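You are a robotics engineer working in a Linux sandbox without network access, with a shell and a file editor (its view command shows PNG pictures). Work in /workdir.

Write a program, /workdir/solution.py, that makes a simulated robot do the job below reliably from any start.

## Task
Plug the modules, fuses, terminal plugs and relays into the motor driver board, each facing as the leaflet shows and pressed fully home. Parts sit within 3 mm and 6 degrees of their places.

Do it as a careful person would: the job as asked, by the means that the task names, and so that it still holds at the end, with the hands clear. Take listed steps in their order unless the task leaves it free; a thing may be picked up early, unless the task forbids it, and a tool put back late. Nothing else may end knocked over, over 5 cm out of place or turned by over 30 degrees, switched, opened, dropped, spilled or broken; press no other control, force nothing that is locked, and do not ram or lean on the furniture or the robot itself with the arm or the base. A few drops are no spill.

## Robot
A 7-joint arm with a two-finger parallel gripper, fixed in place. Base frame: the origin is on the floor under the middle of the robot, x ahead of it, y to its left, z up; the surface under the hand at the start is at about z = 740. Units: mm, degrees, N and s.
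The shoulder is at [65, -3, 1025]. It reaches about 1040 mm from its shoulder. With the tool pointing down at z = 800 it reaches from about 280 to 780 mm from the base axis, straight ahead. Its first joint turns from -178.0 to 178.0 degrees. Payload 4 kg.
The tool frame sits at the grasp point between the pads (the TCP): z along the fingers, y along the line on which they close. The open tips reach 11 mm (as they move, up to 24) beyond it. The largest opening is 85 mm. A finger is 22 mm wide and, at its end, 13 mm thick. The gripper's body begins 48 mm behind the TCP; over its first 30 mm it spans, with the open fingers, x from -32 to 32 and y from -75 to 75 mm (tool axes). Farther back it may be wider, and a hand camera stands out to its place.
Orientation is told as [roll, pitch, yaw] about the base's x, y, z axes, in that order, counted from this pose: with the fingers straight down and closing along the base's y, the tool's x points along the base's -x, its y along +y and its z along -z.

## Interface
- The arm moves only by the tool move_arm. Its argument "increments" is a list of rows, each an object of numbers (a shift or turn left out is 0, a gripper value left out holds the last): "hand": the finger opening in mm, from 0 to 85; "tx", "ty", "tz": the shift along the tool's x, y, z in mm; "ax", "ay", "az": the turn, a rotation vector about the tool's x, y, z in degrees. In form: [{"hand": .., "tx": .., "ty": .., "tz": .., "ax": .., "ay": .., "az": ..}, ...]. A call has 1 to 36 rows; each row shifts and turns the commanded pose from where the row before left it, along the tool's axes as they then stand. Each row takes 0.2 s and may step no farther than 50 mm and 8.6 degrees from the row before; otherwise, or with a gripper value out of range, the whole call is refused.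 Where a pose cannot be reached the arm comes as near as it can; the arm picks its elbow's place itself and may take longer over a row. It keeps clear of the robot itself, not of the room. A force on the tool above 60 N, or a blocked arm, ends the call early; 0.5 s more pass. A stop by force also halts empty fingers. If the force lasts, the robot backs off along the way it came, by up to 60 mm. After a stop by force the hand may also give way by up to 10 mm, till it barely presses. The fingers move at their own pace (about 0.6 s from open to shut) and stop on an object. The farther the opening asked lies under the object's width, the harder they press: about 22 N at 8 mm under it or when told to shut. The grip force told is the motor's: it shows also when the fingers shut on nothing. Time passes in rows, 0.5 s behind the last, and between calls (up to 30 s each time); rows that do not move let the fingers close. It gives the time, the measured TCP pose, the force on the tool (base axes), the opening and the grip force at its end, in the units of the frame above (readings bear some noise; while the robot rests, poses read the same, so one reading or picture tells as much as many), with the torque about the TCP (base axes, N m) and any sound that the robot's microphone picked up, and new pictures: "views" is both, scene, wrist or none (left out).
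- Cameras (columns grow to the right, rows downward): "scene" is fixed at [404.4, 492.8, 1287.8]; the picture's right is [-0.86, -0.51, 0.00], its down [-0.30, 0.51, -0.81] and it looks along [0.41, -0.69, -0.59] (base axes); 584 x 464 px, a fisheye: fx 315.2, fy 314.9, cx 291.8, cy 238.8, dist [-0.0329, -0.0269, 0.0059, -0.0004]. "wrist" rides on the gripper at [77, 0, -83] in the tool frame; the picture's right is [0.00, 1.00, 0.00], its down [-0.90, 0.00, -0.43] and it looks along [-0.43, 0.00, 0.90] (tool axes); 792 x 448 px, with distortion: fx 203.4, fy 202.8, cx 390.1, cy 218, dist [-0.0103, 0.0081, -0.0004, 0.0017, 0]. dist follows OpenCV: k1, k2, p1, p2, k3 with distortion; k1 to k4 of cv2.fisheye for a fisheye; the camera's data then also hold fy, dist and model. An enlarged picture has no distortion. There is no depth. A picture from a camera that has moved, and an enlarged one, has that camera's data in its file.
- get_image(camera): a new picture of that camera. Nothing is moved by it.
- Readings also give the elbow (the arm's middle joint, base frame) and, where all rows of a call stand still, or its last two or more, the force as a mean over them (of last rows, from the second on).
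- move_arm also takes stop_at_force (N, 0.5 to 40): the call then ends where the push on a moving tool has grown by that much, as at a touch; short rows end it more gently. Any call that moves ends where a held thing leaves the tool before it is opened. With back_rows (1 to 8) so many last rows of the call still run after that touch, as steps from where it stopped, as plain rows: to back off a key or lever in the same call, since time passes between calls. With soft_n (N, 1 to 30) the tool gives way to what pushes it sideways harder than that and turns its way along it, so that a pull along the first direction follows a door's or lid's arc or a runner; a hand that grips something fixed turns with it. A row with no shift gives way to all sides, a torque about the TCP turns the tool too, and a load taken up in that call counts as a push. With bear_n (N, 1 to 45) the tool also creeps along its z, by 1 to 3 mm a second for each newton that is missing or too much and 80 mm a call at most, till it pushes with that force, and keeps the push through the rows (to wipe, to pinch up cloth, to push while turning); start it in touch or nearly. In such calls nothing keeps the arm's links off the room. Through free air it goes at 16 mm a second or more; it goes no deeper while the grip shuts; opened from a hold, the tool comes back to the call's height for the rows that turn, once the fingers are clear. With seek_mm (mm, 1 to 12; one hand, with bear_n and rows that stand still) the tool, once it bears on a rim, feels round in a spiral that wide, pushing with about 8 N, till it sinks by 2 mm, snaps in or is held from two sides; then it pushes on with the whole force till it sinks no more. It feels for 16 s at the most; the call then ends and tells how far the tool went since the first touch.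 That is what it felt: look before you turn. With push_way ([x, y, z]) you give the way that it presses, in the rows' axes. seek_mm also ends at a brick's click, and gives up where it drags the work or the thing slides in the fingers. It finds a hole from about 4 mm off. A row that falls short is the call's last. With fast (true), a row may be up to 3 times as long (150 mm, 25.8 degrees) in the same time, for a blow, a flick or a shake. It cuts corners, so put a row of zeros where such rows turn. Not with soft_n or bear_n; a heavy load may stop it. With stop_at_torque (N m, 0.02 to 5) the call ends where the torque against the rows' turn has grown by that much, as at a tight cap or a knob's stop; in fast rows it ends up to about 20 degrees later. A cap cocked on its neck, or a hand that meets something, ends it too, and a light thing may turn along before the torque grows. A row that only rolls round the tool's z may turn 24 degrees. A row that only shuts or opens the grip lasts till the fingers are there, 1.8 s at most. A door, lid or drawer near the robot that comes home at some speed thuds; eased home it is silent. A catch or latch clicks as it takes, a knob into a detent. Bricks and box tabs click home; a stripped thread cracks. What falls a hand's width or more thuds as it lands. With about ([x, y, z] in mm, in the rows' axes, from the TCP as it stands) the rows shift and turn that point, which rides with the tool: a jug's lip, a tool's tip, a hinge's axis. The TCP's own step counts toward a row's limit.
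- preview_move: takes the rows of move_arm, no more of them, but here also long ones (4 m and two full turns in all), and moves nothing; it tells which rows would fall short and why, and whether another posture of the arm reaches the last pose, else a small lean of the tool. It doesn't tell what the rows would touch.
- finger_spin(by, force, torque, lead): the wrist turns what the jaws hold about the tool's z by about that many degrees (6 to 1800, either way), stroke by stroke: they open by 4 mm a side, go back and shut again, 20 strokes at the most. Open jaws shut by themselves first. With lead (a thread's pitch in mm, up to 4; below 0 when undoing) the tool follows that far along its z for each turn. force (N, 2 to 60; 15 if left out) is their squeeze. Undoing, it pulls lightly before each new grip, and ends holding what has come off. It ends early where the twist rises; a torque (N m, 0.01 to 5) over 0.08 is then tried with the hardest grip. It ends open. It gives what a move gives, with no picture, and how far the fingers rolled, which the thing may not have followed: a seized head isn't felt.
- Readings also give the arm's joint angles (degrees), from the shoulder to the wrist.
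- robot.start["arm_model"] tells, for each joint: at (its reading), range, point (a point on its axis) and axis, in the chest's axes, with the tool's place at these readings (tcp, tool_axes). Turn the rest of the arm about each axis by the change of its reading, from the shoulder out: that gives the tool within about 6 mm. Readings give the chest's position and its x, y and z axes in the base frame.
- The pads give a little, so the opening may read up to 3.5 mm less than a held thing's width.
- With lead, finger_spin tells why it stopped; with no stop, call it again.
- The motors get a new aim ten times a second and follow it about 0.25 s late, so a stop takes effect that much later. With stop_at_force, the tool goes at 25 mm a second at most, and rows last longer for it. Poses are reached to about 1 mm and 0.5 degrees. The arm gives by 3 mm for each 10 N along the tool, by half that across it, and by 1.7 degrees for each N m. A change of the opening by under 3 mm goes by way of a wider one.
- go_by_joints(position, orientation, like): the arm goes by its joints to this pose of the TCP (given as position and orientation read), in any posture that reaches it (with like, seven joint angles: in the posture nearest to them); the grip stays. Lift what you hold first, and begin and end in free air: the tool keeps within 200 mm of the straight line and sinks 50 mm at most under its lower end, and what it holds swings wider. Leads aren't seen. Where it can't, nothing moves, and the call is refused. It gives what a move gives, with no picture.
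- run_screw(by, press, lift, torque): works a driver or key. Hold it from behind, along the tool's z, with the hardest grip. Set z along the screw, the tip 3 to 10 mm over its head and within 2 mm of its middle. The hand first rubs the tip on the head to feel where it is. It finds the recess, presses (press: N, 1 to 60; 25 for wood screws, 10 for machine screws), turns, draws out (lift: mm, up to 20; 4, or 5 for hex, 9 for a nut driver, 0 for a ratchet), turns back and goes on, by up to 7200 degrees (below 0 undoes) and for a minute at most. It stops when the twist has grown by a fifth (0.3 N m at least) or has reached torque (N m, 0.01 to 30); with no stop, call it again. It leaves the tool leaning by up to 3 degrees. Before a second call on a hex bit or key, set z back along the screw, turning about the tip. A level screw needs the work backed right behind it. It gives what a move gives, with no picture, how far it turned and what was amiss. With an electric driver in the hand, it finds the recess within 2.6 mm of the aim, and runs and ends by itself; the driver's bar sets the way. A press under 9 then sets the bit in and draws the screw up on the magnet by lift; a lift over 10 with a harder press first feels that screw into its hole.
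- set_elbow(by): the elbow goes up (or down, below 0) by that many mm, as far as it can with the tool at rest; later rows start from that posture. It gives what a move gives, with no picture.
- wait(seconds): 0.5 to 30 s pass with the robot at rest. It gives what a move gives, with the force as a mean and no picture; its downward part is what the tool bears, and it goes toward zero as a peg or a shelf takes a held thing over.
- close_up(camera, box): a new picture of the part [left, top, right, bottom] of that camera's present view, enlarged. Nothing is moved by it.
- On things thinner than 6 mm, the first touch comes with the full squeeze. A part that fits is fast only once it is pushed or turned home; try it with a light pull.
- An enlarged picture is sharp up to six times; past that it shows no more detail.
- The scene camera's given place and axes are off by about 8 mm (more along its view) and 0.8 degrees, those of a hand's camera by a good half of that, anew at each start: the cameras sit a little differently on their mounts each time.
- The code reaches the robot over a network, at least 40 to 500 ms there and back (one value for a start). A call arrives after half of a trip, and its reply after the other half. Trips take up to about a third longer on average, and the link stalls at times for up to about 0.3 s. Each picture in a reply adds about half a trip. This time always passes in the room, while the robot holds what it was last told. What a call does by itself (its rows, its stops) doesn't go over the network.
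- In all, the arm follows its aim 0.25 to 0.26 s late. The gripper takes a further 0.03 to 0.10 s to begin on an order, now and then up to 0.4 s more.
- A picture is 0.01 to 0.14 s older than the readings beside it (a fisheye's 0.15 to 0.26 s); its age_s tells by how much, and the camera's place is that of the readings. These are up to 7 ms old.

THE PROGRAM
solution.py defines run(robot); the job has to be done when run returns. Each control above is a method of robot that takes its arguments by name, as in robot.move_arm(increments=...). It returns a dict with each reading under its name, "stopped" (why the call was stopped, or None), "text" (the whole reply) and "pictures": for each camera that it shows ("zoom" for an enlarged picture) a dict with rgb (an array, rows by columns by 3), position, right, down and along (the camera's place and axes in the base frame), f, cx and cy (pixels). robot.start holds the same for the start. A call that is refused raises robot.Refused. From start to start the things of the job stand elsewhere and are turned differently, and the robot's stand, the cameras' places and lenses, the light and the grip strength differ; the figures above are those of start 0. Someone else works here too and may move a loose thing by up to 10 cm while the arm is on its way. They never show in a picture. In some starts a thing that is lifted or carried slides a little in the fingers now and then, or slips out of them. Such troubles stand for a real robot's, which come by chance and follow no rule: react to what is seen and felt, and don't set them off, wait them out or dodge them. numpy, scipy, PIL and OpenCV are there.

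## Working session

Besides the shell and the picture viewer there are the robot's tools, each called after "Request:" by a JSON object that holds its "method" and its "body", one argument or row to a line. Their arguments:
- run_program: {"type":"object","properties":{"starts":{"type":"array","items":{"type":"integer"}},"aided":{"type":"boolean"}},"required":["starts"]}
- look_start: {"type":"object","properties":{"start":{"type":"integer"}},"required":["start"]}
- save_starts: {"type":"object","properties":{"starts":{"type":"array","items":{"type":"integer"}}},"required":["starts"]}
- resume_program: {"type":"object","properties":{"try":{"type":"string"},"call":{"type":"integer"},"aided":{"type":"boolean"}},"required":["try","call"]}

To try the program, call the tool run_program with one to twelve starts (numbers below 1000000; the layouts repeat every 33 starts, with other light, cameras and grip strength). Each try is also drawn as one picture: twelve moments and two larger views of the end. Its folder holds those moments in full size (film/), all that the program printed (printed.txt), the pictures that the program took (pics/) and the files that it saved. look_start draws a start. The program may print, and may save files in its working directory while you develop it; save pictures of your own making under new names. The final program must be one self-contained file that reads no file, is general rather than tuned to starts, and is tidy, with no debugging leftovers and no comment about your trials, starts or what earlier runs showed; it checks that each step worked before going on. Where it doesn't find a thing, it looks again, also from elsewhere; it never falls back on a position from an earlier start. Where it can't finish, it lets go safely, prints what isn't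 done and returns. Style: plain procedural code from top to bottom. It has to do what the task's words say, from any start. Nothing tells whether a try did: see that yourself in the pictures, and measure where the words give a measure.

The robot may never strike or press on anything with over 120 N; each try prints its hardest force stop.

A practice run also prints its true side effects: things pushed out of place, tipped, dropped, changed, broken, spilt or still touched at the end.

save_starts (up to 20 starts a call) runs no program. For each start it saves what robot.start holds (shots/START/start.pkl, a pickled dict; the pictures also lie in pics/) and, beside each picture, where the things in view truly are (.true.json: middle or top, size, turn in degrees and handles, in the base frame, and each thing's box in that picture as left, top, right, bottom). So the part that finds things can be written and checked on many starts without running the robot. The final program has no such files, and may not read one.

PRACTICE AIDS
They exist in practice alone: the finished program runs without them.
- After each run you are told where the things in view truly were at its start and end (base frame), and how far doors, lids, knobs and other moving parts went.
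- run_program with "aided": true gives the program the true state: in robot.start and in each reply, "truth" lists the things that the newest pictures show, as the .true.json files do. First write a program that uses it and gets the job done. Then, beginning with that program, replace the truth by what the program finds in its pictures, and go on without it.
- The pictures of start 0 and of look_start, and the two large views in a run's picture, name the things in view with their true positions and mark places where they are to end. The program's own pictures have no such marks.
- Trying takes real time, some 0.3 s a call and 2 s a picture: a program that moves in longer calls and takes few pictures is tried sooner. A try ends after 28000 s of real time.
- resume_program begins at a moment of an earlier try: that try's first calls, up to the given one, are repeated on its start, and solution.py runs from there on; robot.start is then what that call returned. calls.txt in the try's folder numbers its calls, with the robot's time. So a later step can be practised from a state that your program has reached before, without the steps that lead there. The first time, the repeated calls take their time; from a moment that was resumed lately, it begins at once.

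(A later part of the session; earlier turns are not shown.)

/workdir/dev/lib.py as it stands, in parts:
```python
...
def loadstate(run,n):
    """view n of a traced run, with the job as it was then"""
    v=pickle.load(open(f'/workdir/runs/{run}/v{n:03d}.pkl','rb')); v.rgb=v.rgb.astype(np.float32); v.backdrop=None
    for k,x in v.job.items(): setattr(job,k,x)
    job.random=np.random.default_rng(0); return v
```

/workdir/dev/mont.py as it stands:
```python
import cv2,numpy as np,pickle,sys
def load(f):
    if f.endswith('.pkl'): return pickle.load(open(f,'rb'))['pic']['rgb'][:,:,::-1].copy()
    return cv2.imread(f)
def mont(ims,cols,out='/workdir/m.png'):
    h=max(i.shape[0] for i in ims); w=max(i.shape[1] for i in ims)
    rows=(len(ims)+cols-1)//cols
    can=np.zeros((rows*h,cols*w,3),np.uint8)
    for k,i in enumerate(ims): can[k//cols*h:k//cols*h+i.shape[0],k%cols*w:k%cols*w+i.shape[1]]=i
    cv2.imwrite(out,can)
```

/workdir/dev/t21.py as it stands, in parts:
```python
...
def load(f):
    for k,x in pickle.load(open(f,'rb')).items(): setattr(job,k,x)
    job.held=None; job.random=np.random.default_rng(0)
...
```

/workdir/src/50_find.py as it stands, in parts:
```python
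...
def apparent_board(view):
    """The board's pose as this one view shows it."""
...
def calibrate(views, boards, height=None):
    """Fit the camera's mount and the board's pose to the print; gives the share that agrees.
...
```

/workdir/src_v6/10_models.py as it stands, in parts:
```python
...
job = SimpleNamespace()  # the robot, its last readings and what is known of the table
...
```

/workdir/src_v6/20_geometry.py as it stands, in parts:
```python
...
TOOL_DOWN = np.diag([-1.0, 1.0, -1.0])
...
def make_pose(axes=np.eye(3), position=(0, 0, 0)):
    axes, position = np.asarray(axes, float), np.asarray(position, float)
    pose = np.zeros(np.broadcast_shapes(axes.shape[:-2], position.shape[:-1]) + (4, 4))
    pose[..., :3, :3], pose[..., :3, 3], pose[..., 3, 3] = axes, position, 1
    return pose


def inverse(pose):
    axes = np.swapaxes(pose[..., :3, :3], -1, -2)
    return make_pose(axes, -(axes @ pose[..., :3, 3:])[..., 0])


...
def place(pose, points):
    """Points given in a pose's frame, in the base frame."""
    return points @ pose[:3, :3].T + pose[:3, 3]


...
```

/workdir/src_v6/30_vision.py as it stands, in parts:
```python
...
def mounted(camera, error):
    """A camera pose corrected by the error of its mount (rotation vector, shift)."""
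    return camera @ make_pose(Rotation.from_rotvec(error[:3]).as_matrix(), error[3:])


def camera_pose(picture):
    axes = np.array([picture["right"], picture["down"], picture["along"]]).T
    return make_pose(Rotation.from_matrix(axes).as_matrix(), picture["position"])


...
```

```bash
cd /workdir; tail -12 runs/031_start18/log.txt | cut -c1-200; tail -3 runs/031_start18/calls.txt 2>/dev/null| cut -c1-200; ls -la --time-style=full-iso runs/031_start18/log.txt runs/031_start1[345]/log.txt runs/031_start18/job.pkl; awk '$1>=300 && $1<=501' runs/031_start18/log.txt | cut -c1-210; echo; awk '$1>=515 && $1<=640' runs/031_start14/log.txt | cut -c1-210
```

```text
1639.1    edge_to -> err [-0.5  0.1 -0.2] Fz 0.5
1643.4    measure_grip -> narrow plug v146 agree 0.96 match 1.3 lead 127 r[-2. -4. -1.] t[-0.  -0.3  0.4] open 9.8 SLID TRUE d[0.2 0.4 1.1] tilt +4 yaw +1
1651.6    measure_grip -> narrow plug v147 agree 0.91 match 0.1 lead 57 r[-0.  0.  0.] t[0.4 0.2 0.4] open 9.8  TRUE d[-0.1 -0.   0.8] tilt -4 yaw +1
1658.0    edge_to -> err [0.1 0.7 0.2] Fz -0.1
1664.2    push_in -> True snap True off [-0.1  0.1  1. ] | 6.9:2 5.9:5 5.0:6 4.1:8 1.0:7
1669.3   looks_home -> ok narrow plug v[148] agree 0.60 match 1.1 lead 79 d [-0.8 -0.1  0.4] ang 0.7
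1685.2   press_home -> True narrow plug snap False | 0.3:4 -1.0:9 -1.1:14 -1.3:21 -1.4:27
1685.2  fill === RELAY 1
1685.2   plan_grip -> #29 relay [548.2 392.4 762.2] tilt 2 yaw -175 cost 1.3  w22 o30 lean 2/0 tried 0
1692.8    shift_seen -> [-0.18  0.08 -0.  ] v149 agree 0.69
1700.7    edge_to -> err [0.4 0.  0.1] Fz -1.0
1705.2    measure_grip -> relay v150 agree 0.77 match 1.4 lead 588 r[-1. -2. -0.] t[ 0.1 -0.2  0.9] open 21.8 SLID TRUE d[ 0.6 -0.4  0.6] tilt +0 yaw +1
-rw-r--r-- 1 agent agent 23201 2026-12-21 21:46:35.144045982 +0000 runs/031_start13/log.txt
-rw-r--r-- 1 agent agent 24248 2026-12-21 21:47:13.180518293 +0000 runs/031_start14/log.txt
-rw-r--r-- 1 agent agent 24803 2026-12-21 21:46:49.324165530 +0000 runs/031_start15/log.txt
-rw-r--r-- 1 agent agent  3745 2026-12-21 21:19:42.134264434 +0000 runs/031_start18/job.pkl
-rw-r--r-- 1 agent agent 30537 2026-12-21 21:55:09.988063726 +0000 runs/031_start18/log.txt
 308.2    search_pose -> brown fuse [854.3 431.5 748.8] tilt 53 yaw -38 v[45, 46, 47] agree 0.19 match 2.29 lead 2 merit 706
 308.2    search_pose -> relay [847.6 433.2 761.6] tilt 0 yaw 97 v[45, 46, 47] agree 0.50 match 2.63 lead 986 merit 3593
 308.2   inspect -> FOUND relay [847.6 433.2 761.6] tilt 0 yaw 97 lead 986 TRUE d[ 1.6 -0.8  0.6] tilt +0 yaw -1
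 308.2  follow_up -> missing {}
 308.2  fill === PROCESSOR
 308.2   plan_grip -> #1 processor module [533.9 217.8 748.9] tilt 0 yaw -117 cost 2.6  w18 o27 lean 0/0 tried 0
 324.4    shift_seen -> None v48 agree 0.00
 324.4   pick SETBACK it isn't where it was 
 324.4   get_free 
 331.0   inspect -> NOTHING at [534. 218. 749.]
 331.0   search_for ('processor module', array([533.91, 217.76, 748.89]))
 340.7      search_pose -> processor module [486.1 247.1 748.7] tilt 0 yaw -119 v[52, 53] agree 0.79 match 2.55 lead 429 merit 2372
 340.7      search_pose -> display module [482.1 251.5 746.2] tilt 97 yaw -118 v[52, 53] agree 0.41 match -0.21 lead 99 merit 293
 340.7      search_pose -> grey fuse [480.9 234.7 748.1] tilt 64 yaw -128 v[52, 53] agree 0.40 match 2.26 lead 0 merit 753
 340.7      search_pose -> brown fuse [491.8 255.3 754.3] tilt 139 yaw 46 v[52, 53] agree 0.22 match 0.11 lead 22 merit 46
 340.7     inspect -> FOUND processor module [486.1 247.1 748.7] tilt 0 yaw -119 lead 429 TRUE d[0.1 0.1 1.7] tilt +0 yaw -0
 340.7    follow_up -> missing {}
 340.7   plan_grip -> #2 processor module [486.1 247.1 748.7] tilt 0 yaw -119 cost 2.6  w18 o27 lean 0/0 tried 0
 362.7    shift_seen -> [ 0.17  0.1  -0.  ] v54 agree 0.85
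 370.6    edge_to -> err [-0.3 -0.4 -0.5] Fz -0.2
 373.8   pick SETBACK the fingers didn't close on it as planned 
 373.8   get_free 
 382.1    search_pose -> processor module [486.4 246.9 748.5] tilt 0 yaw -119 v[55, 56] agree 0.87 match 2.66 lead 439 merit 2462
 382.1    search_pose -> display module [486.6 246.9 742.7] tilt 17 yaw 60 v[55, 56] agree 0.26 match 0.03 lead 16 merit 160
 382.1    search_pose -> grey fuse [480.1 237.  749. ] tilt 87 yaw 60 v[55, 56] agree 0.33 match 2.32 lead 16 merit 709
 382.1   inspect -> FOUND processor module [486.4 246.9 748.5] tilt 0 yaw -119 lead 439 TRUE d[ 0.4 -0.1  1.5] tilt +0 yaw -0
 382.1   plan_grip -> #3 processor module [486.4 246.9 748.5] tilt 0 yaw -119 cost 2.6  w18 o27 lean 0/0 tried 1
 405.6    shift_seen -> [-0.09  0.05 -0.  ] v57 agree 0.88
 411.4    edge_to -> err [0.2 0.1 0.2] Fz -0.3
 414.8   pick SETBACK the fingers didn't close on it as planned 
 414.8   get_free 
 423.5    search_pose -> processor module [485.8 247.4 748.8] tilt 0 yaw -119 v[58, 59] agree 0.89 match 2.57 lead 430 merit 2243
 423.5    search_pose -> display module [487.2 242.2 745.8] tilt 83 yaw -117 v[58, 59] agree 0.25 match 0.19 lead 3 merit 186
 423.5    search_pose -> grey fuse [479.6 237.4 749.1] tilt 113 yaw -121 v[58, 59] agree 0.38 match 2.46 lead 2 merit 746
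 423.5   inspect -> FOUND processor module [485.8 247.4 748.8] tilt 0 yaw -119 lead 430 TRUE d[-0.2  0.4  1.8] tilt +0 yaw +0
 423.5   plan_grip -> #4 processor module [485.8 247.4 748.8] tilt 0 yaw -119 cost 2.7  w45 o54 lean 0/0 tried 2
 442.9    shift_seen -> [ 0.2  -0.21 -0.  ] v60 agree 0.81
 449.0    edge_to -> err [ 0.4  0.3 -0.2] Fz 0.0
 453.2    measure_grip -> processor module v61 agree 0.84 match 2.2 lead 297 r[-0.  1.  0.] t[-0.1 -0.5  0.1] open 45.9  TRUE d[ 0.5 -0.2  1.6] tilt +1 yaw -0
 461.0    measure_grip -> processor module v62 agree 0.89 match 2.3 lead 442 r[-0.  1.  0.] t[-0.2 -0.6 -0.1] open 45.9  TRUE d[ 0.6 -0.   1.1] tilt -1 yaw -0
 469.5    edge_to -> err [ 0.1 -0.3 -0.4] Fz -0.1
 477.0    push_in -> True snap True off [-0.   0.3  0.7] | 6.2:5 5.7:5 5.4:9 5.0:12 3.8:14 0.7:15
 482.2   looks_home -> ok processor module v[63] agree 0.90 match 2.1 lead 543 d [-0.2  0.2  0. ] ang 0.4
 499.3    note -> HEARD None STOPPED stopped in row 8: the held thing left the tool; the commanded pose is now the measured one F [0.2, -0.2, -0.8] open 10.3
 500.7   press_home -> True processor module snap False | -0.6:6 -0.8:11 -0.3:16 -0.6:23 -0.8:28
 500.7  fill === DISPLAY
 500.7   plan_grip -> #5 display module [513.2 158.7 750.3] tilt 0 yaw -25 cost 1.8  w19 o28 lean 0/0 tried 0

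 515.0   press_home -> True stepper driver snap False | -0.1:6 -0.1:10 -0.6:17 -0.9:22 -1.1:27
 515.0  fill === DRIVER 3
 515.0   plan_grip -> #5 NONE stepper driver [820.8 344.3 751.2] tilt 0 yaw -70
 515.0   plan_push -> #6 stepper driver [820.8 344.3 751.2] tilt 0 yaw -70 cost 3.2 PUSH [-0.5   0.87  0.  ] L49 lean 29 up [-0.25  0.41 -0.88]
 538.0   edge_to -> err [-0.1 -0.1  0.6] Fz 0.3
 542.0   pushed -> length 49.2 expect [796.32 386.95 751.25] yaw -60
 552.8    search_pose -> stepper driver [800.9 384.2 751.3] tilt 0 yaw -60 v[61, 62] agree 0.73 match 2.51 lead 246 merit 1122
 552.8   inspect -> FOUND stepper driver [800.9 384.2 751.3] tilt 0 yaw -60 lead 246 TRUE d[-0.1  0.2  0.3] tilt +0 yaw -0
 552.8   plan_grip -> #7 stepper driver [800.9 384.2 751.3] tilt 0 yaw -60 cost 3.4  w12 o20 lean 22/23 tried 1
 565.2    shift_seen -> [-0.17 -0.    0.  ] v63 agree 0.87
 572.0    edge_to -> err [ 0.5 -0.1  0.5] Fz 0.7
 576.1    measure_grip -> stepper driver v64 agree 0.99 match 1.7 lead -8 r[-0.  0.  0.] t[-0.4 -0.  -0.3] open 11.8  TRUE d[ 0.1 -0.3 -0.7] tilt -1 yaw -0
 585.0    measure_grip -> stepper driver v65 agree 0.83 match 0.7 lead 3 r[-1. 14. -0.] t[-0.  -0.2 -0.7] open 11.8 SLID TRUE d[0.  0.3 0.6] tilt +13 yaw -0
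 592.8    edge_to -> err [0.4 0.1 0.4] Fz 0.3
 603.4    push_in -> True snap False off [0.9 0.2 1.4] | 7.0:3 6.9:7 6.8:10 6.7:14 5.8:16 1.9:13 1.6:19 1.4:21 1.4:24
 604.4    measure_grip -> stepper driver v66 agree 0.74 match 0.6 lead 8 r[-0.  1. -0.] t[ 0.2 -0.5  0.1] open 11.8  TRUE d[-0.3  0.6  0.8] tilt -10 yaw -0
 616.2    search_pose -> stepper driver [612.7  30.2 768.9] tilt 11 yaw -90 v[67, 68] agree 0.81 match 2.30 lead 122 merit 914
 634.8    press_home -> True stepper driver snap True | 1.8:7 1.6:11 1.4:19 1.3:22 -1.0:28
 634.8   make_sure -> True
 634.8  fill === FUSE 2 A
 634.8   plan_grip -> #8 grey fuse [386.2 132.8 742.2] tilt 87 yaw -52 cost 16.6 ASIDE w19 o28 lean 3/90 tried 0
 639.8    shift_seen -> [ 0.2   0.01 -0.  ] v69 agree 0.77
```

```bash
cd /workdir; awk '$1>=878 && $1<=1302' runs/031_start18/log.txt | cut -c1-210; free -m; du -sh runs; df -h /workdir | tail -1
```

```text
 878.0   press_home -> True stepper driver snap False | -0.8:6 -1.0:11 -1.2:16 -1.2:21 -1.4:27
 878.0  fill === FUSE 2 A
 878.0   plan_grip -> #11 NONE grey fuse [697.1 349.9 750.4] tilt 71 yaw 162
 878.0   plan_push -> #12 grey fuse [697.1 349.9 750.4] tilt 71 yaw 162 cost 2.7 PUSH [-0. -1.  0.] L63 lean 14 up [ 0.25  0.   -0.97]
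 902.4   edge_to -> err [-0.2 -0.1 -0.5] Fz -0.3
 907.5   pushed -> length 63.1 expect [697.1  286.81 746.73] yaw 180
 916.4    search_pose -> processor module [705.6 289.3 757.8] tilt 68 yaw 132 v[90, 91] agree 0.20 match 0.33 lead 33 merit 196
 916.4    search_pose -> display module [697.  294.5 766.9] tilt 86 yaw 120 v[90, 91] agree 0.21 match -0.53 lead 10 merit -207
 916.4    search_pose -> grey fuse [698.6 296.6 747.2] tilt 110 yaw 179 v[90, 91] agree 0.69 match 2.63 lead 166 merit 891
 916.4   inspect -> FOUND grey fuse [698.6 296.6 747.2] tilt 110 yaw 179 lead 166 TRUE d[ 0.6 -0.4  2.2] tilt +3 yaw -1
 916.4   plan_grip -> #13 grey fuse [698.6 296.6 747.2] tilt 110 yaw 179 cost 15.5 ASIDE w19 o28 lean 20/90 tried 1
 939.2    shift_seen -> [-0. -0. -0.] v92 agree 0.56
 946.9    edge_to -> err [0.2 0.2 0.4] Fz -0.4
 950.2   pick SETBACK the fingers didn't close on it as planned 
 950.2   get_free 
 957.8    search_pose -> processor module [696.5 288.7 756.9] tilt 75 yaw -85 v[93, 94] agree 0.24 match 0.24 lead 5 merit 157
 957.8    search_pose -> display module [693.  286.9 759.5] tilt 81 yaw 64 v[93, 94] agree 0.16 match -0.54 lead 57 merit -220
 957.8    search_pose -> grey fuse [696.  296.9 745.6] tilt 98 yaw -179 v[93, 94] agree 0.71 match 2.76 lead 237 merit 950
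 957.8   inspect -> FOUND grey fuse [696.  296.9 745.6] tilt 98 yaw -179 lead 237 TRUE d[ 0.  -0.1  1.6] tilt +0 yaw -0
 957.8   plan_grip -> #14 grey fuse [696.  296.9 745.6] tilt 98 yaw -179 cost 13.2  w19 o28 lean 38/60 tried 2
 978.2    shift_seen -> [ 0.07 -0.16 -0.  ] v95 agree 0.88
 987.2    edge_to -> err [-0.  -0.6 -0.2] Fz -0.1
 991.4    measure_grip -> grey fuse v96 agree 0.82 match -0.4 lead 70 r[-0.  2.  2.] t[0.1 0.1 0.2] open 19.0 SLID TRUE d[-0.4  0.5  1.4] tilt -1 yaw -0
1000.1    measure_grip -> grey fuse v97 agree 0.56 match 1.9 lead 70 r[-1. -1. -2.] t[ 3.7 -0.3 -1.4] open 19.0 SLID TRUE d[-1.   0.1  4.2] tilt +0 yaw -0
1006.5    edge_to -> err [-0.6 -0.1 -0.1] Fz 0.6
1011.5    push_in -> True snap True off [-0.8 -0.3  3.4] | 8.4:5 7.2:6 6.4:7 3.4:7
1016.7   looks_home -> ok grey fuse v[98] agree 0.88 match 2.3 lead 70 d [ 1.  -0.4  0.4] ang 0.7
1033.6   press_home -> True grey fuse snap False | -0.3:4 -0.9:7 -1.0:13 -1.2:17
1033.6  fill === FUSE 5 A
1033.6   plan_grip -> #15 NONE brown fuse [ 647.8 -177.9  748. ] tilt 86 yaw -41
1033.6   plan_push -> #16 brown fuse [ 647.8 -177.9  748. ] tilt 86 yaw -41 cost 2.3 PUSH [-0.71 -0.71  0.  ] L42 lean 4 up [-0.07  0.   -1.  ]
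1057.1   edge_to -> err [ 0.1  0.1 -0.4] Fz 0.1
1059.7   pushed -> length 22.6 expect [ 631.87 -193.85  746.84] yaw -45
1067.7    search_pose -> brown fuse [ 640.  -186.5  748. ] tilt 87 yaw 140 v[99, 100] agree 0.73 match 2.78 lead 345 merit 926
1067.7    search_pose -> relay [ 634.1 -198.7  758.6] tilt 23 yaw -35 v[99, 100] agree 0.06 match -1.00 lead 34 merit -1025
1067.7   inspect -> FOUND brown fuse [ 640.  -186.5  748. ] tilt 87 yaw 140 lead 345 TRUE d[0.  0.5 2. ] tilt -0 yaw +0
1067.7   plan_grip -> #17 brown fuse [ 640.  -186.5  748. ] tilt 87 yaw -40 cost 10.4  w19 o28 lean 42/45 tried 1
1077.4    travel -> JOINTS [-68.  72. -63.  79.  22.  46.  72.] model [-39.  54.   0.  81. -52.  58. 123.] previews refused 0
1077.4    shift_seen -> [ 0.36  0.22 -0.  ] v101 agree 0.78
1086.0    edge_to -> err [0.2 0.1 0.3] Fz -1.2
1090.2    measure_grip -> brown fuse v102 agree 0.88 match 2.2 lead 70 r[-0.  2.  1.] t[ 1.6  0.3 -0.4] open 18.9 SLID TRUE d[0.8 0.4 2.2] tilt +1 yaw +1
1104.4    measure_grip -> brown fuse v103 agree 0.76 match 0.0 lead 70 r[1. 2. 1.] t[-1.6 -0.4 -1.3] open 18.9 SLID TRUE d[-1.5 -0.4  1.4] tilt +0 yaw -1
1110.4    edge_to -> err [0.1 0.5 0.6] Fz 0.7
1114.2    push_in -> False snap False off [ 1.5 -0.8  1. ] | 7.1:2 6.8:5 1.0:0
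1116.8    measure_grip -> brown fuse v104 agree 0.78 match 0.0 lead 70 r[ 1. -0.  1.] t[0.1 0.2 0.2] open 18.9 SLID TRUE d[-1.5 -0.2  1. ] tilt -4 yaw -3
1122.4    edge_to -> err [-0.3  0.3  0.3] Fz 0.4
1133.6    push_in -> True snap False off [ 1.1 -0.7 -0.3] | 6.6:3 6.2:7 6.3:10 6.0:11 0.4:7 0.3:11 0.1:15 -0.1:20 -0.3:22
1134.6    measure_grip -> brown fuse v105 agree 0.91 match 0.0 lead 70 r[ 0. -3. -0.] t[-0.1  0.2 -0.1] open 18.9 SLID TRUE d[-2.4  0.3  0.8] tilt -2 yaw -2
1149.2    search_pose -> brown fuse [675.3  12.5 757.7] tilt 89 yaw 88 v[106, 107] agree 0.76 match 2.70 lead 242 merit 803
1149.2   make_sure -> False
1156.2    search_pose -> brown fuse [675.1  12.4 757.5] tilt 86 yaw -92 v[108, 109] agree 0.69 match 2.55 lead 135 merit 860
1156.2    search_pose -> relay [670.9  19.3 776.3] tilt 171 yaw -157 v[108, 109] agree 0.24 match -0.71 lead 5 merit -575
1156.2   inspect -> FOUND brown fuse [675.1  12.4 757.5] tilt 86 yaw -92 lead 135 TRUE d[0.1 0.4 1.5] tilt -1 yaw +1
1156.2   plan_grip -> #18 brown fuse [675.1  12.4 757.5] tilt 86 yaw -92 cost 14.9 ASIDE w19 o28 lean 4/82 tried 2
1166.1    shift_seen -> [ 0.25  0.05 -0.  ] v110 agree 0.80
1174.3    edge_to -> err [-0.3  0.1  0.2] Fz -0.1
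1176.1    note -> HEARD None STOPPED stopped in row 4: the held thing left the tool; the commanded pose is now the measured one F [0.2, 0.3, 2.0] open 8.3
1177.7   pick SETBACK the fingers didn't close on it as planned 
1177.7   get_free 
1184.8    search_pose -> brown fuse [674.9   9.1 757.7] tilt 86 yaw -92 v[111, 112] agree 0.81 match 2.54 lead 103 merit 833
1184.8    search_pose -> relay [670.   11.2 775.4] tilt 170 yaw 2 v[111, 112] agree 0.23 match -0.93 lead 0 merit -827
1184.8   inspect -> FOUND brown fuse [674.9   9.1 757.7] tilt 86 yaw -92 lead 103 TRUE d[-0.1  0.1  1.7] tilt -1 yaw -0
1184.8   plan_grip -> #19 brown fuse [674.9   9.1 757.7] tilt 86 yaw -92 cost 16.2 ASIDE w19 o28 lean 19/105 tried 3
1195.2    shift_seen -> [ 0.43 -0.01 -0.  ] v113 agree 0.84
1203.2    edge_to -> err [ 0.5 -0.   0.1] Fz 0.4
1207.5    measure_grip -> brown fuse v114 agree 0.77 match 2.4 lead 70 r[-1. -1. -1.] t[0.  0.1 1.7] open 18.5 SLID TRUE d[ 0.6 -0.6 -0.3] tilt -0 yaw +1
1214.1    measure_grip -> brown fuse v115 agree 0.95 match 1.4 lead 70 r[-3. -2. -2.] t[-0.3 -0.2 -0.6] open 18.5 SLID TRUE d[0.3 0.2 0.6] tilt +3 yaw +2
1233.4     search_pose -> brown fuse [470.9  -2.7 743.7] tilt 86 yaw 20 v[116, 117] agree 0.66 match 1.41 lead 162 merit 499
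1233.4     search_pose -> relay [469.1  -6.5 759.3] tilt 15 yaw -54 v[116, 117] agree 0.09 match -1.72 lead 27 merit -1681
1233.4    inspect -> FOUND brown fuse [470.9  -2.7 743.7] tilt 86 yaw 20 lead 162 TRUE d[-0.1  0.3  1.7] tilt -1 yaw +0
1233.4   put_aside -> brown fuse [471.1  -2.9 743.5] tilt 87 yaw -160
1233.4   plan_grip -> #20 brown fuse [470.9  -2.7 743.7] tilt 86 yaw -160 cost 9.2  w19 o28 lean 64/22 tried 4
1247.7    shift_seen -> [0. 0. 0.] v118 agree 0.54
1253.5    edge_to -> err [-0.2  0.3  0.2] Fz -0.4
1257.7    measure_grip -> brown fuse v119 agree 0.90 match -0.2 lead 70 r[ 2. -5.  2.] t[ 0.6  0.6 -0. ] open 18.6 SLID TRUE d[ 0.3 -0.   1.5] tilt -6 yaw +0
1266.4    measure_grip -> brown fuse v120 agree 0.98 match 0.1 lead 70 r[ 1. -1.  0.] t[-0.8 -0.4 -2. ] open 18.5 SLID TRUE d[1.1 0.4 2. ] tilt -4 yaw -2
1273.6    edge_to -> err [ 0.5 -0.5  0.3] Fz 1.1
1279.8    push_in -> True snap True off [ 0.6 -0.3  2. ] | 7.5:4 7.3:6 6.8:8 4.7:10 2.0:9
1285.1   looks_home -> ok brown fuse v[121] agree 0.99 match 2.3 lead 70 d [-0.5 -0.2  0.4] ang 0.6
1301.0   press_home -> True brown fuse snap False | -0.4:6 -0.6:10 -0.8:15 -1.2:21 -1.3:27
1301.0  fill === FUSE 10 A
1301.0   plan_grip -> #21 NONE red fuse [765.5 162.2 746.9] tilt 100 yaw -47
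1301.0   plan_push -> #22 red fuse [765.5 162.2 746.9] tilt 100 yaw -47 cost 2.2 PUSH [0. 1. 0.] L42 lean 8 up [ 0.13 -0.   -0.99]
               total        used        free      shared  buff/cache   available
Mem:            3987         357        2939          13         928        3629
Swap:              0           0           0
7.1G	runs
/dev/vda        252G  8.5G   73G  11% /
```

```bash
cd /workdir; head -14 runs/031_start18/log.txt | cut -c1-200; grep -h -E 'calibrate|set_up' runs/02[5689]*/log.txt runs/03*/log.txt | cut -c1-130
```

```text
   0.0   survey ()
   1.0     unwind UNWIND [-44.8, 37.6, -91.2, 83.2, 37.9, 96.1, 138.0]
  10.4     unwind -> [1.1, 13.1, -3.2, 100.8, 1.5, 26.3, -1.0] None
  53.1   calibrate -> [0.99 1.   0.99 1.   0.97 1.  ] board [664.98 124.9  755.61]
  71.3   calibrate -> [0.99 1.   0.99 1.   0.97 1.  ] board [665.1  124.85 754.28]
  71.3  set_up -> table 740.68 leaflet [868.06  22.99 742.01]
  79.7    search_pose -> narrow plug [506.6  93.5 755.3] tilt 100 yaw 49 v[14, 15] agree 0.48 match 2.52 lead 18 merit 836
  79.7    search_pose -> wide plug [507.1  93.7 751.6] tilt 1 yaw 66 v[14, 15] agree 0.89 match 2.55 lead 163 merit 1147
  79.7   inspect -> FOUND wide plug [507.1  93.7 751.6] tilt 1 yaw 66 lead 163 TRUE d[ 0.1 -0.3  1.6] tilt +1 yaw +0
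  90.5    search_pose -> processor module [513.7 159.6 756.4] tilt 12 yaw -19 v[16, 17] agree 0.42 match 1.26 lead 27 merit 1143
  90.5    search_pose -> display module [513.2 158.7 750.3] tilt 0 yaw -25 v[16, 17] agree 0.68 match 1.95 lead 743 merit 2715
  90.5    search_pose -> grey fuse [503.8 162.8 756.5] tilt 119 yaw 48 v[16, 17] agree 0.36 match 2.27 lead 13 merit 735
  90.5   inspect -> FOUND display module [513.2 158.7 750.3] tilt 0 yaw -25 lead 743 TRUE d[ 0.2 -0.3  1.3] tilt +0 yaw +0
 107.0    search_pose -> processor module [533.9 217.8 748.9] tilt 0 yaw -117 v[18, 19] agree 0.72 match 2.51 lead 444 merit 2271
  42.5   calibrate -> [0.99 1.   1.   1.   1.   1.  ] board [615.1   24.81 753.41]
  59.5   calibrate -> [0.99 1.   1.   1.   1.   1.  ] board [615.07  24.82 753.7 ]
  59.5  set_up -> table 740.10 leaflet [773.01 -13.09 739.81]
  43.3   calibrate -> [0.99 1.   1.   1.   1.   1.  ] board [565.23 -25.02 753.56]
  62.0   calibrate -> [0.99 1.   1.   1.   1.   1.  ] board [565.22 -25.01 753.67]
  62.0  set_up -> table 740.07 leaflet [751.27 -41.45 739.96]
  56.3   calibrate -> [1. 1. 1. 1. 1. 1.] board [614.83 174.86 753.7 ]
  73.5   calibrate -> [1. 1. 1. 1. 1. 1.] board [614.81 174.87 753.92]
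  73.5  set_up -> table 740.32 leaflet [807.13  64.35 740.1 ]
  49.5   calibrate -> [1. 1. 1. 1. 1. 1.] board [614.52 -74.74 753.28]
  66.6   calibrate -> [1. 1. 1. 1. 1. 1.] board [614.5  -74.73 753.52]
  66.6  set_up -> table 739.92 leaflet [ 803.86 -161.31  739.68]
  45.2   calibrate -> [0.99 1.   1.   1.   0.98 1.  ] board [565.11  75.01 753.59]
  63.4   calibrate -> [0.99 1.   1.   1.   0.98 1.  ] board [565.1   75.01 753.75]
  63.4  set_up -> table 740.15 leaflet [749.64  30.17 739.99]
  43.2   calibrate -> [0.99 1.   1.   1.   1.   1.  ] board [565.18 -25.02 753.53]
  61.5   calibrate -> [0.99 1.   1.   1.   1.   1.  ] board [565.16 -25.01 753.8 ]
  61.5  set_up -> table 740.20 leaflet [750.83 -42.95 739.93]
  55.3   calibrate -> [1. 1. 1. 1. 1. 1.] board [614.81 174.86 753.57]
  73.2   calibrate -> [1. 1. 1. 1. 1. 1.] board [614.79 174.87 753.81]
  73.2  set_up -> table 740.21 leaflet [806.64  63.81 739.97]
  48.0   calibrate -> [1.   1.   1.   1.   0.98 1.  ] board [564.78 175.16 753.46]
  64.1   calibrate -> [1.   1.   1.   1.   0.98 1.  ] board [564.75 175.17 753.71]
  64.1  set_up -> table 740.11 leaflet [751.98 219.81 739.86]
  47.8   calibrate -> [0.99 1.   1.   1.   0.99 1.  ] board [615.01 124.79 753.36]
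  68.3   calibrate -> [0.99 1.   1.   1.   0.99 1.  ] board [614.99 124.8  753.68]
  68.3  set_up -> table 740.08 leaflet [779.13  22.04 739.76]
  46.0   calibrate -> [0.99 1.   1.   1.   1.   1.  ] board [565.15 -25.   753.54]
  66.6   calibrate -> [0.99 1.   1.   1.   1.   1.  ] board [565.12 -24.99 753.81]
  66.6  set_up -> table 740.21 leaflet [751.15 -42.63 739.94]
  46.8   calibrate -> [1.   1.   1.   1.   0.98 1.  ] board [564.86 -25.13 753.48]
  65.2   calibrate -> [1.   1.   1.   1.   0.98 1.  ] board [564.85 -25.13 753.58]
  65.2  set_up -> table 739.98 leaflet [746.79  27.46 739.88]
  53.1   calibrate -> [1.   1.   1.   1.   0.99 1.  ] board [564.88 175.19 753.38]
  71.7   calibrate -> [1.   1.   1.   1.   0.99 1.  ] board [564.85 175.21 753.69]
  71.7  set_up -> table 740.09 leaflet [751.69 218.98 739.78]
  47.3   calibrate -> [1.   1.   1.   1.   0.99 1.  ] board [565.05  75.01 753.62]
  64.1   calibrate -> [1.   1.   1.   1.   0.99 1.  ] board [565.04  75.01 753.76]
  64.1  set_up -> table 740.16 leaflet [749.68  30.45 740.02]
  59.6   calibrate -> [0.99 1.   1.   1.   1.   1.  ] board [565.24 125.01 753.56]
  79.6   calibrate -> [0.99 1.   1.   1.   1.   1.  ] board [565.23 125.01 753.67]
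  79.6  set_up -> table 740.07 leaflet [762.91  99.75 739.96]
  47.7   calibrate -> [1. 1. 1. 1. 1. 1.] board [564.72 -24.94 753.59]
  66.1   calibrate -> [1. 1. 1. 1. 1. 1.] board [564.73 -24.95 753.54]
  66.1  set_up -> table 739.94 leaflet [753.85 -48.59 739.99]
  54.5   calibrate -> [0.99 1.   1.   1.   1.   1.  ] board [614.71  24.99 753.77]
  72.6   calibrate -> [0.99 1.   1.   1.   1.   1.  ] board [614.71  24.98 753.67]
  72.6  set_up -> table 740.07 leaflet [816.02 -60.61 740.17]
  58.3   calibrate -> [1. 1. 1. 1. 1. 1.] board [614.82 174.85 753.57]
  77.0   calibrate -> [1. 1. 1. 1. 1. 1.] board [614.8  174.86 753.82]
  77.0  set_up -> table 740.22 leaflet [807.48  64.01 739.97]
  54.2   calibrate -> [0.99 1.   1.   1.   0.99 1.  ] board [614.63  24.97 753.78]
  74.3   calibrate -> [0.99 1.   1.   1.   0.99 1.  ] board [614.64  24.97 753.74]
  74.3  set_up -> table 740.14 leaflet [816.31 -58.62 740.18]
  51.7   calibrate -> [1. 1. 1. 1. 1. 1.] board [565.11  74.92 753.81]
  70.2   calibrate -> [1. 1. 1. 1. 1. 1.] board [565.11  74.92 753.82]
  70.2  set_up -> table 740.22 leaflet [767.12  43.48 740.21]
  42.7   calibrate -> [1. 1. 1. 1. 1. 1.] board [615.12  24.91 753.41]
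  59.9   calibrate -> [1. 1. 1. 1. 1. 1.] board [615.09  24.92 753.7 ]
  59.9  set_up -> table 740.10 leaflet [820.35  67.45 739.81]
  44.0   calibrate -> [0.99 1.   1.   1.   1.   1.  ] board [565.3   74.74 753.39]
  60.7   calibrate -> [0.99 1.   1.   1.   1.   1.  ] board [565.28  74.75 753.62]
  60.7  set_up -> table 740.02 leaflet [768.66  11.78 739.79]
  53.1   calibrate -> [0.99 1.   0.99 1.   0.97 1.  ] board [664.98 124.9  755.61]
  71.3   calibrate -> [0.99 1.   0.99 1.   0.97 1.  ] board [665.1  124.85 754.28]
  71.3  set_up -> table 740.68 leaflet [868.06  22.99 742.01]
```

```bash
cd /workdir/dev; export OMP_NUM_THREADS=1; cat > t25.py <<'E'
from lib import *
for s in range(20):
    st=pickle.load(open(f'/workdir/shots/{s}/start.pkl','rb'))
    axes = Rotation.from_euler("xyz", st["orientation"], degrees=True).as_matrix() @ TOOL_DOWN
    tool=make_pose(axes,st['position']); w=st['pictures']['wrist']
    m=inverse(tool)@camera_pose(w)
    print(s,m[:3,3],m[:3,2],'f %.1f'%w['f'],w['cx'],w['cy'],w['rgb'].shape,st['position'],st['orientation'],st['chest position'])
for r in ('031_start18','031_start15','031_start13'):
    f=sorted(glob.glob(f'/workdir/runs/{r}/v*.pkl')); v=pickle.load(open(f[-1],'rb')); o=np.array(v.job['offsets']); print(r,o.mean(0),o.std(0),v.job['mount_error']); print(o[:14].T)
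E
python3 t25.py
```

```text
0 [ 76.8  -0.8 -82.3] [-0.43 -0.    0.9 ] f 203.4 390.1 218.0 (448, 792, 3) [279.4, 365.3, 1006.9] [0.0, 0.0, 0.0] [-0.0, 0.1, 1024.9]
1 [ 77.4   -0.36 -82.5 ] [-0.43 -0.    0.9 ] f 203.4 390.1 218.0 (448, 792, 3) [264.7, 375.9, 1068.9] [0.1, 0.0, 0.0] [0.1, 0.1, 1024.7]
2 [ 77.5  -0.6 -82.5] [-0.43 -0.    0.9 ] f 203.4 390.1 218.0 (448, 792, 3) [419.3, 285.5, 1017.5] [0.0, 0.0, 0.0] [0.2, -0.0, 1024.8]
3 [ 76.7   0.7 -82.5] [-0.43 -0.    0.9 ] f 203.4 390.1 218.0 (448, 792, 3) [452.0, 84.7, 1048.8] [0.0, 0.0, 0.0] [-0.1, 0.1, 1024.9]
4 [ 76.6  -0.6 -82.4] [-0.43  0.    0.9 ] f 203.4 390.1 218.0 (448, 792, 3) [521.8, 151.5, 983.5] [0.0, 0.0, 0.0] [-0.0, -0.1, 1024.8]
5 [ 77.5   0.2 -82.2] [-0.43 -0.    0.9 ] f 203.4 390.1 218.0 (448, 792, 3) [423.1, 199.8, 1064.1] [0.0, 0.0, 0.0] [-0.1, 0.2, 1024.8]
6 [ 77.2   0.9 -82.1] [-0.43  0.    0.9 ] f 203.4 390.1 218.0 (448, 792, 3) [168.1, 405.5, 992.5] [0.0, 0.0, 0.0] [0.1, -0.0, 1024.9]
7 [ 76.8    0.74 -82.2 ] [-0.43 -0.    0.9 ] f 203.4 390.1 218.0 (448, 792, 3) [350.7, 297.4, 1014.7] [0.1, 0.0, 0.0] [0.0, 0.1, 1024.8]
8 [ 77.6  -0.2 -82.2] [-0.43  0.    0.9 ] f 203.4 390.1 218.0 (448, 792, 3) [274.9, 368.7, 1055.3] [0.0, 0.0, 0.0] [-0.0, 0.0, 1024.7]
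9 [ 77.7   0.1 -82.1] [-0.43 -0.    0.9 ] f 203.4 390.1 218.0 (448, 792, 3) [543.3, 15.2, 1004.8] [0.0, 0.0, 0.0] [0.0, 0.1, 1025.0]
10 [ 77.2  -0.1 -82.5] [-0.43  0.    0.9 ] f 203.4 390.1 218.0 (448, 792, 3) [178.7, 393.6, 1011.6] [0.0, 0.0, 0.0] [-0.1, -0.0, 1024.7]
11 [ 76.6  -0.8 -82.3] [-0.43 -0.    0.9 ] f 203.4 390.1 218.0 (448, 792, 3) [478.7, 78.3, 1092.1] [0.0, 0.0, 0.0] [0.1, -0.0, 1024.7]
12 [ 76.9  -0.5 -82.2] [-0.43 -0.    0.9 ] f 203.4 390.1 218.0 (448, 792, 3) [481.6, -251.5, 1013.9] [0.0, 0.0, 0.0] [-0.1, -0.1, 1024.8]
13 [ 76.6  -0.5 -82.1] [-0.43 -0.    0.9 ] f 203.4 390.1 218.0 (448, 792, 3) [507.7, -72.7, 1032.6] [0.0, 0.0, 0.0] [0.2, 0.1, 1024.9]
14 [ 76.7  -0.7 -82. ] [-0.43 -0.    0.9 ] f 203.4 390.1 218.0 (448, 792, 3) [480.0, 50.6, 1079.4] [0.0, 0.0, 0.0] [-0.1, -0.1, 1024.8]
15 [ 76.8   0.4 -82.6] [-0.43 -0.    0.9 ] f 203.4 390.1 218.0 (448, 792, 3) [458.6, 33.0, 1027.7] [0.0, 0.0, 0.0] [-0.0, -0.1, 1024.7]
16 [ 77.4  -0.5 -82.5] [-0.43 -0.    0.9 ] f 203.4 390.1 218.0 (448, 792, 3) [543.3, 9.7, 1006.8] [0.0, 0.0, 0.0] [0.1, 0.0, 1024.8]
17 [ 76.7  -0.7 -82.7] [-0.43  0.    0.9 ] f 203.4 390.1 218.0 (448, 792, 3) [479.0, -171.0, 1006.2] [0.0, 0.0, 0.0] [0.0, -0.2, 1024.7]
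18 [ 76.9   0.1 -80. ] [-0.43  0.    0.9 ] f 203.4 390.1 218.0 (448, 792, 3) [459.1, 27.0, 1085.6] [0.0, 0.0, 0.0] [0.1, -0.0, 1024.7]
19 [ 77.   -0.6 -82.1] [-0.43  0.    0.9 ] f 203.4 390.1 218.0 (448, 792, 3) [370.5, -316.5, 1064.4] [0.0, 0.0, 0.0] [0.0, 0.1, 1024.8]
031_start18 [-0.99 -0.09 -2.46] [0.86 1.08 0.49] [  0.    -0.    -0.01  -3.04   2.6  -12.09]
[[-0.78 -1.18 -1.39 -0.76 -0.58 -0.7  -0.47  0.01 -0.63 -1.13 -2.09 -0.4  -0.27 -1.51]
 [-0.83  0.22  0.44  0.14 -0.21 -0.3  -0.26  1.26 -0.82 -0.19 -0.46  0.52 -1.9  -0.73]
 [-2.89 -2.8  -2.89 -3.18 -2.96 -2.78 -2.76 -2.53 -2.81 -2.78 -1.65 -2.8  -1.9  -2.46]]
031_start15 [-0.12  0.51 -0.58] [0.18 0.18 0.19] [ -0.01   0.    -0.01  -4.69  -3.98 -10.54]
[[-0.09 -0.4  -0.05 -0.09 -0.66 -0.44 -0.06  0.07 -0.05 -0.35 -0.23 -0.03 -0.17 -0.31]
 [ 0.25  0.32  0.57  0.63  0.3   0.45  0.26  0.72  0.7   0.52  0.49  0.3   0.35  0.23]
 [-0.3  -0.39 -0.59 -0.98 -0.32 -0.32 -0.78 -0.53 -0.5  -0.65 -0.49 -0.81 -0.53 -0.51]]
031_start13 [ 0.22 -0.66 -0.74] [0.19 0.22 0.21] [-0.01  0.   -0.   -1.01 -2.4  -6.33]
[[ 0.13  0.21  0.58  0.32  0.51  0.23  0.54  0.15  0.16  0.46 -0.28 -0.09  0.27  0.41]
 [-1.07 -0.74 -0.32 -0.46 -0.34 -1.03 -1.09 -0.55 -1.04 -0.53 -0.99 -0.89 -1.07 -0.61]
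 [-1.18 -0.82 -1.12 -0.92 -0.89 -0.89 -0.59 -0.59 -0.91 -0.82 -0.65 -0.8  -0.82 -0.74]]
```

```bash
cd /workdir/dev; export OMP_NUM_THREADS=1; cat > t26.py <<'E'
from lib import *
for r in ('031_start18','031_start15','031_start13','031_start14','029_start12','029_start7'):
    vs=[pickle.load(open(f,'rb')) for f in sorted(glob.glob(f'/workdir/runs/{r}/v*.pkl'))]
    o=np.array(vs[-1].job['offsets']); R=np.array([v.tool[:3,:3] for v in vs])
    for n in (7,13,len(o)):
        A=np.concatenate([R[:n],np.tile(np.eye(3),(n,1,1))],2).reshape(-1,6); x=np.linalg.lstsq(A,o[:n].ravel(),rcond=None)[0]
        print(r,n,'tool',x[:3],'base',x[3:],'res',(o[:n].ravel()-A@x).reshape(-1,3).std(0))
E
python3 t26.py; python3 - <<'E'
import pickle
for s in (17,18):
    st=pickle.load(open(f'/workdir/shots/{s}/start.pkl','rb'))
    print({k:v for k,v in st.items() if k not in('pictures',)})
    print({k:v for k,v in st['pictures']['wrist'].items() if k!='rgb'})
E
```

```text
031_start18 7 tool [-1.23  0.19  1.75] base [-0.47  0.09 -0.84] res [0.09 0.18 0.14]
031_start18 13 tool [-1.21  0.02  2.14] base [-0.67 -0.14 -0.4 ] res [0.17 0.19 0.27]
031_start18 150 tool [-1.03 -0.03  2.02] base [-0.74 -0.15 -0.71] res [0.18 0.18 0.22]
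031_start15 7 tool [-0.17 -0.01 -0.43] base [ 0.01  0.42 -0.86] res [0.18 0.1  0.24]
031_start15 13 tool [-0.2   0.   -0.17] base [-0.05  0.46 -0.65] res [0.16 0.08 0.19]
031_start15 129 tool [-0.15  0.02 -0.05] base [-0.07  0.52 -0.62] res [0.16 0.15 0.18]
031_start13 7 tool [-0.48 -0.14 -0.19] base [ 0.8  -0.79 -0.92] res [0.15 0.17 0.15]
031_start13 13 tool [-0.26 -0.09  0.28] base [ 0.32 -0.82 -0.52] res [0.25 0.22 0.14]
031_start13 128 tool [-0.13  0.02  0.  ] base [ 0.27 -0.65 -0.73] res [0.19 0.2  0.21]
031_start14 7 tool [-0.21  0.08  0.44] base [ 0.14 -0.67 -0.31] res [0.17 0.12 0.09]
031_start14 13 tool [-0.09  0.03  0.09] base [ 0.25 -0.73 -0.75] res [0.19 0.11 0.15]
031_start14 124 tool [-0.1  -0.03  0.03] base [ 0.26 -0.73 -0.77] res [0.14 0.16 0.18]
029_start12 7 tool [ 0.06 -0.23 -0.8 ] base [ 0.1  -0.72 -1.52] res [0.12 0.2  0.23]
029_start12 13 tool [-0.07 -0.04 -0.34] base [ 0.01 -0.57 -0.97] res [0.16 0.16 0.2 ]
029_start12 178 tool [-0.13 -0.    0.06] base [-0.11 -0.58 -0.55] res [0.19 0.16 0.18]
029_start7 7 tool [-0.18  0.08 -0.47] base [ 0.37  0.66 -1.17] res [0.1  0.21 0.18]
029_start7 13 tool [-0.09 -0.05 -0.32] base [ 0.27  0.57 -1.04] res [0.15 0.22 0.15]
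029_start7 146 tool [-0.16  0.01  0.01] base [ 0.2   0.64 -0.68] res [0.17 0.19 0.2 ]
{'stopped': None, 'text': 'time: 0.0\nposition: [479.0, -171.0, 1006.2]\norientation: [0.0, 0.0, 0.0]\nft_force: [0.2, 0.2, 0.2]\ntorque: [0.02, 0.03, 0.0]\nopening: 85.1\nfinger_force: 0.1\njoint angles: [6.3, 24.8, 42.8, 88.1, -17.2, 73.9, -141.3]\nelbow: [241.5, 12.7, 1406.5]\nchest position: [0.0, -0.2, 1024.7]\nchest axes: [[1.0, 0.0, 0.0], [0.0, 1.0, 0.0], [0.0, 0.0, 1.0]]', 'time': 0.0, 'position': [479.0, -171.0, 1006.2], 'orientation': [0.0, 0.0, 0.0], 'ft_force': [0.2, 0.2, 0.2], 'torque': [0.02, 0.03, 0.0], 'opening': 85.1, 'finger_force': 0.1, 'joint angles': [6.3, 24.8, 42.8, 88.1, -17.2, 73.9, -141.3], 'elbow': [241.5, 12.7, 1406.5], 'chest position': [0.0, -0.2, 1024.7], 'chest axes': [[1.0, 0.0, 0.0], [0.0, 1.0, 0.0], [0.0, 0.0, 1.0]], 'arm_model': {'at': [6.28, 24.78, 42.83, 88.13, -17.25, 73.88, -141.27], 'range': [[-175.0, 175.0], [-126.0, 126.0], [-175.0, 175.0], [2.0, 145.0], [-175.0, 175.0], [-117.0, 117.0], [-175.0, 175.0]], 'point': [[60.0, 0.0, -128.4], [60.6, -5.3, 0.0], [148.9, -2.0, 191.0], [240.0, 12.7, 380.2], [399.6, -107.5, 320.5], [479.1, -171.1, 291.1], [479.2, -170.9, 123.7]], 'axis': [[0.0, 0.0, 1.0], [-0.1093, 0.994, 0.0], [-0.4166, -0.0458, -0.9079], [0.5333, 0.7965, -0.2849], [-0.7494, 0.6011, 0.2776], [0.6256, 0.7801, -0.0001], [-0.0001, 0.0001, 1.0]], 'slides': [False, False, False, False, False, False, False], 'tcp': [479.2, -171.0, -18.4], 'tool_axes': [[-1.0, 0.0001, -0.0001], [0.0001, 1.0, -0.0001], [0.0001, -0.0001, -1.0]]}}
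{'position': array([ 402.3, -171.7, 1088.9]), 'right': array([-1.1e-03,  1.0e+00, -4.0e-04]), 'down': array([0.9031, 0.0012, 0.4294]), 'along': array([ 4.294e-01,  2.000e-04, -9.031e-01]), 'f': 203.4, 'cx': 390.1, 'cy': 218.0, 'fy': 202.8, 'dist': array([-0.0103,  0.0081, -0.0004,  0.0017,  0.    ]), 'model': 'radial', 'age_s': 0.111}
{'stopped': None, 'text': 'time: 0.0\nposition: [459.1, 27.0, 1085.6]\norientation: [0.0, 0.0, 0.0]\nft_force: [-0.2, 0.3, -0.3]\ntorque: [-0.02, -0.02, -0.02]\nopening: 85.1\nfinger_force: 0.0\njoint angles: [-44.8, 37.9, -91.1, 83.9, 38.1, 95.5, 137.7]\nelbow: [233.7, -187.1, 1361.7]\nchest position: [0.1, -0.0, 1024.7]\nchest axes: [[1.0, 0.0, 0.0], [0.0, 1.0, 0.0], [0.0, 0.0, 1.0]]', 'time': 0.0, 'position': [459.1, 27.0, 1085.6], 'orientation': [0.0, 0.0, 0.0], 'ft_force': [-0.2, 0.3, -0.3], 'torque': [-0.02, -0.02, -0.02], 'opening': 85.1, 'finger_force': 0.0, 'joint angles': [-44.8, 37.9, -91.1, 83.9, 38.1, 95.5, 137.7], 'elbow': [233.7, -187.1, 1361.7], 'chest position': [0.1, -0.0, 1024.7], 'chest axes': [[1.0, 0.0, 0.0], [0.0, 1.0, 0.0], [0.0, 0.0, 1.0]], 'arm_model': {'at': [-44.85, 37.87, -91.1, 83.86, 38.08, 95.48, 137.73], 'range': [[-175.0, 175.0], [-126.0, 126.0], [-175.0, 175.0], [2.0, 145.0], [-175.0, 175.0], [-117.0, 117.0], [-175.0, 175.0]], 'point': [[60.0, 0.0, -128.4], [56.2, -3.8, 0.0], [143.3, -99.4, 166.1], [231.2, -187.0, 336.1], [381.1, -44.1, 360.0], [459.1, 26.9, 370.2], [459.0, 27.1, 202.8]], 'axis': [[0.0, 0.0, 1.0], [0.7052, 0.709, 0.0], [-0.4352, 0.4329, -0.7894], [-0.5731, 0.543, 0.6138], [-0.7369, -0.6691, -0.0962], [-0.6722, 0.7404, -0.0001], [-0.0006, -0.0004, 1.0]], 'slides': [False, False, False, False, False, False, False], 'tcp': [459.1, 27.2, 60.7], 'tool_axes': [[-1.0, 0.0005, -0.0006], [0.0005, 1.0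, 0.0004], [0.0006, 0.0004, -1.0]]}}
{'position': array([ 382.2,   27.1, 1165.6]), 'right': array([2.e-04, 1.e+00, 8.e-04]), 'down': array([ 9.026e-01, -5.000e-04,  4.304e-01]), 'along': array([ 4.304e-01,  6.000e-04, -9.026e-01]), 'f': 203.4, 'cx': 390.1, 'cy': 218.0, 'fy': 202.8, 'dist': array([-0.0103,  0.0081, -0.0004,  0.0017,  0.    ]), 'model': 'radial', 'age_s': 0.046}
```

```bash
cd /workdir/dev; export OMP_NUM_THREADS=1; cat > t27.py <<'E'
from lib import *
import lib
ls=lib.least_squares
def spy(*a,**k):
    r=ls(*a,**k); lib.LAST=r.x; return r
lib.least_squares=spy
tot={}
for d in sorted(glob.glob('/workdir/runs/031*')+glob.glob('/workdir/runs/029*')+glob.glob('/workdir/runs/028*')):
    r=d.split('/')[-1]; n=len(glob.glob(d+'/v*.pkl'))
    ids=[i for i in range(5,14) if pickle.load(open(d+'/v%03d.pkl'%i,'rb')).job['board'] is not None][:6]
    out=[]
    for mode in ('told','tool','mean'):
        vs=[loadstate(r,i) for i in ids]
        for k,x in pickle.load(open(d+'/job.pkl','rb')).items(): setattr(job,k,x)
        for v in vs:
            p=place(v.tool,job.mount[:3,3])
            if mode=='tool': v.told=make_pose(v.told[:3,:3],p)
            if mode=='mean': v.told=make_pose(v.told[:3,:3],(p+v.told[:3,3])/2)
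            v.camera=mounted(v.told,job.mount_error)
        job.random=np.random.default_rng(0)
        s=calibrate(vs,[apparent_board(v) for v in vs]); j=lib.LAST[10:].std()
        out.append('%s z %.2f jit %.3f'%(mode,job.board[2,3],j)); tot.setdefault(mode,[]).append(j)
    print(r,' | '.join(out),flush=True)
print({k:np.mean(v) for k,v in tot.items()})
E
python3 t27.py
```

```text
028_start1 told z 753.36 jit 0.102 | tool z 753.41 jit 0.108 | mean z 753.39 jit 0.087
028_start16 told z 753.54 jit 0.090 | tool z 753.42 jit 0.071 | mean z 753.48 jit 0.056
028_start3 told z 753.48 jit 0.092 | tool z 753.66 jit 0.115 | mean z 753.57 jit 0.086
028_start4 told z 753.38 jit 0.066 | tool z 753.66 jit 0.083 | mean z 753.52 jit 0.061
029_start12 told z 753.62 jit 0.061 | tool z 753.73 jit 0.070 | mean z 753.67 jit 0.050
029_start6 told z 753.56 jit 0.081 | tool z 753.38 jit 0.048 | mean z 753.47 jit 0.054
029_start7 told z 753.59 jit 0.098 | tool z 753.77 jit 0.124 | mean z 753.68 jit 0.100
029_start8 told z 753.77 jit 0.070 | tool z 753.33 jit 0.114 | mean z 753.55 jit 0.078
031_start13 told z 753.81 jit 0.079 | tool z 753.36 jit 0.135 | mean z 753.59 jit 0.097
031_start14 told z 753.41 jit 0.106 | tool z 753.37 jit 0.098 | mean z 753.39 jit 0.090
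031_start15 told z 753.39 jit 0.100 | tool z 753.44 jit 0.094 | mean z 753.42 jit 0.094
031_start18 told z 755.61 jit 0.069 | tool z 753.24 jit 0.119 | mean z 754.42 jit 0.066
{'told': np.float64(0.08451187361463598), 'tool': np.float64(0.0982661589405608), 'mean': np.float64(0.07662098371756347)}
```

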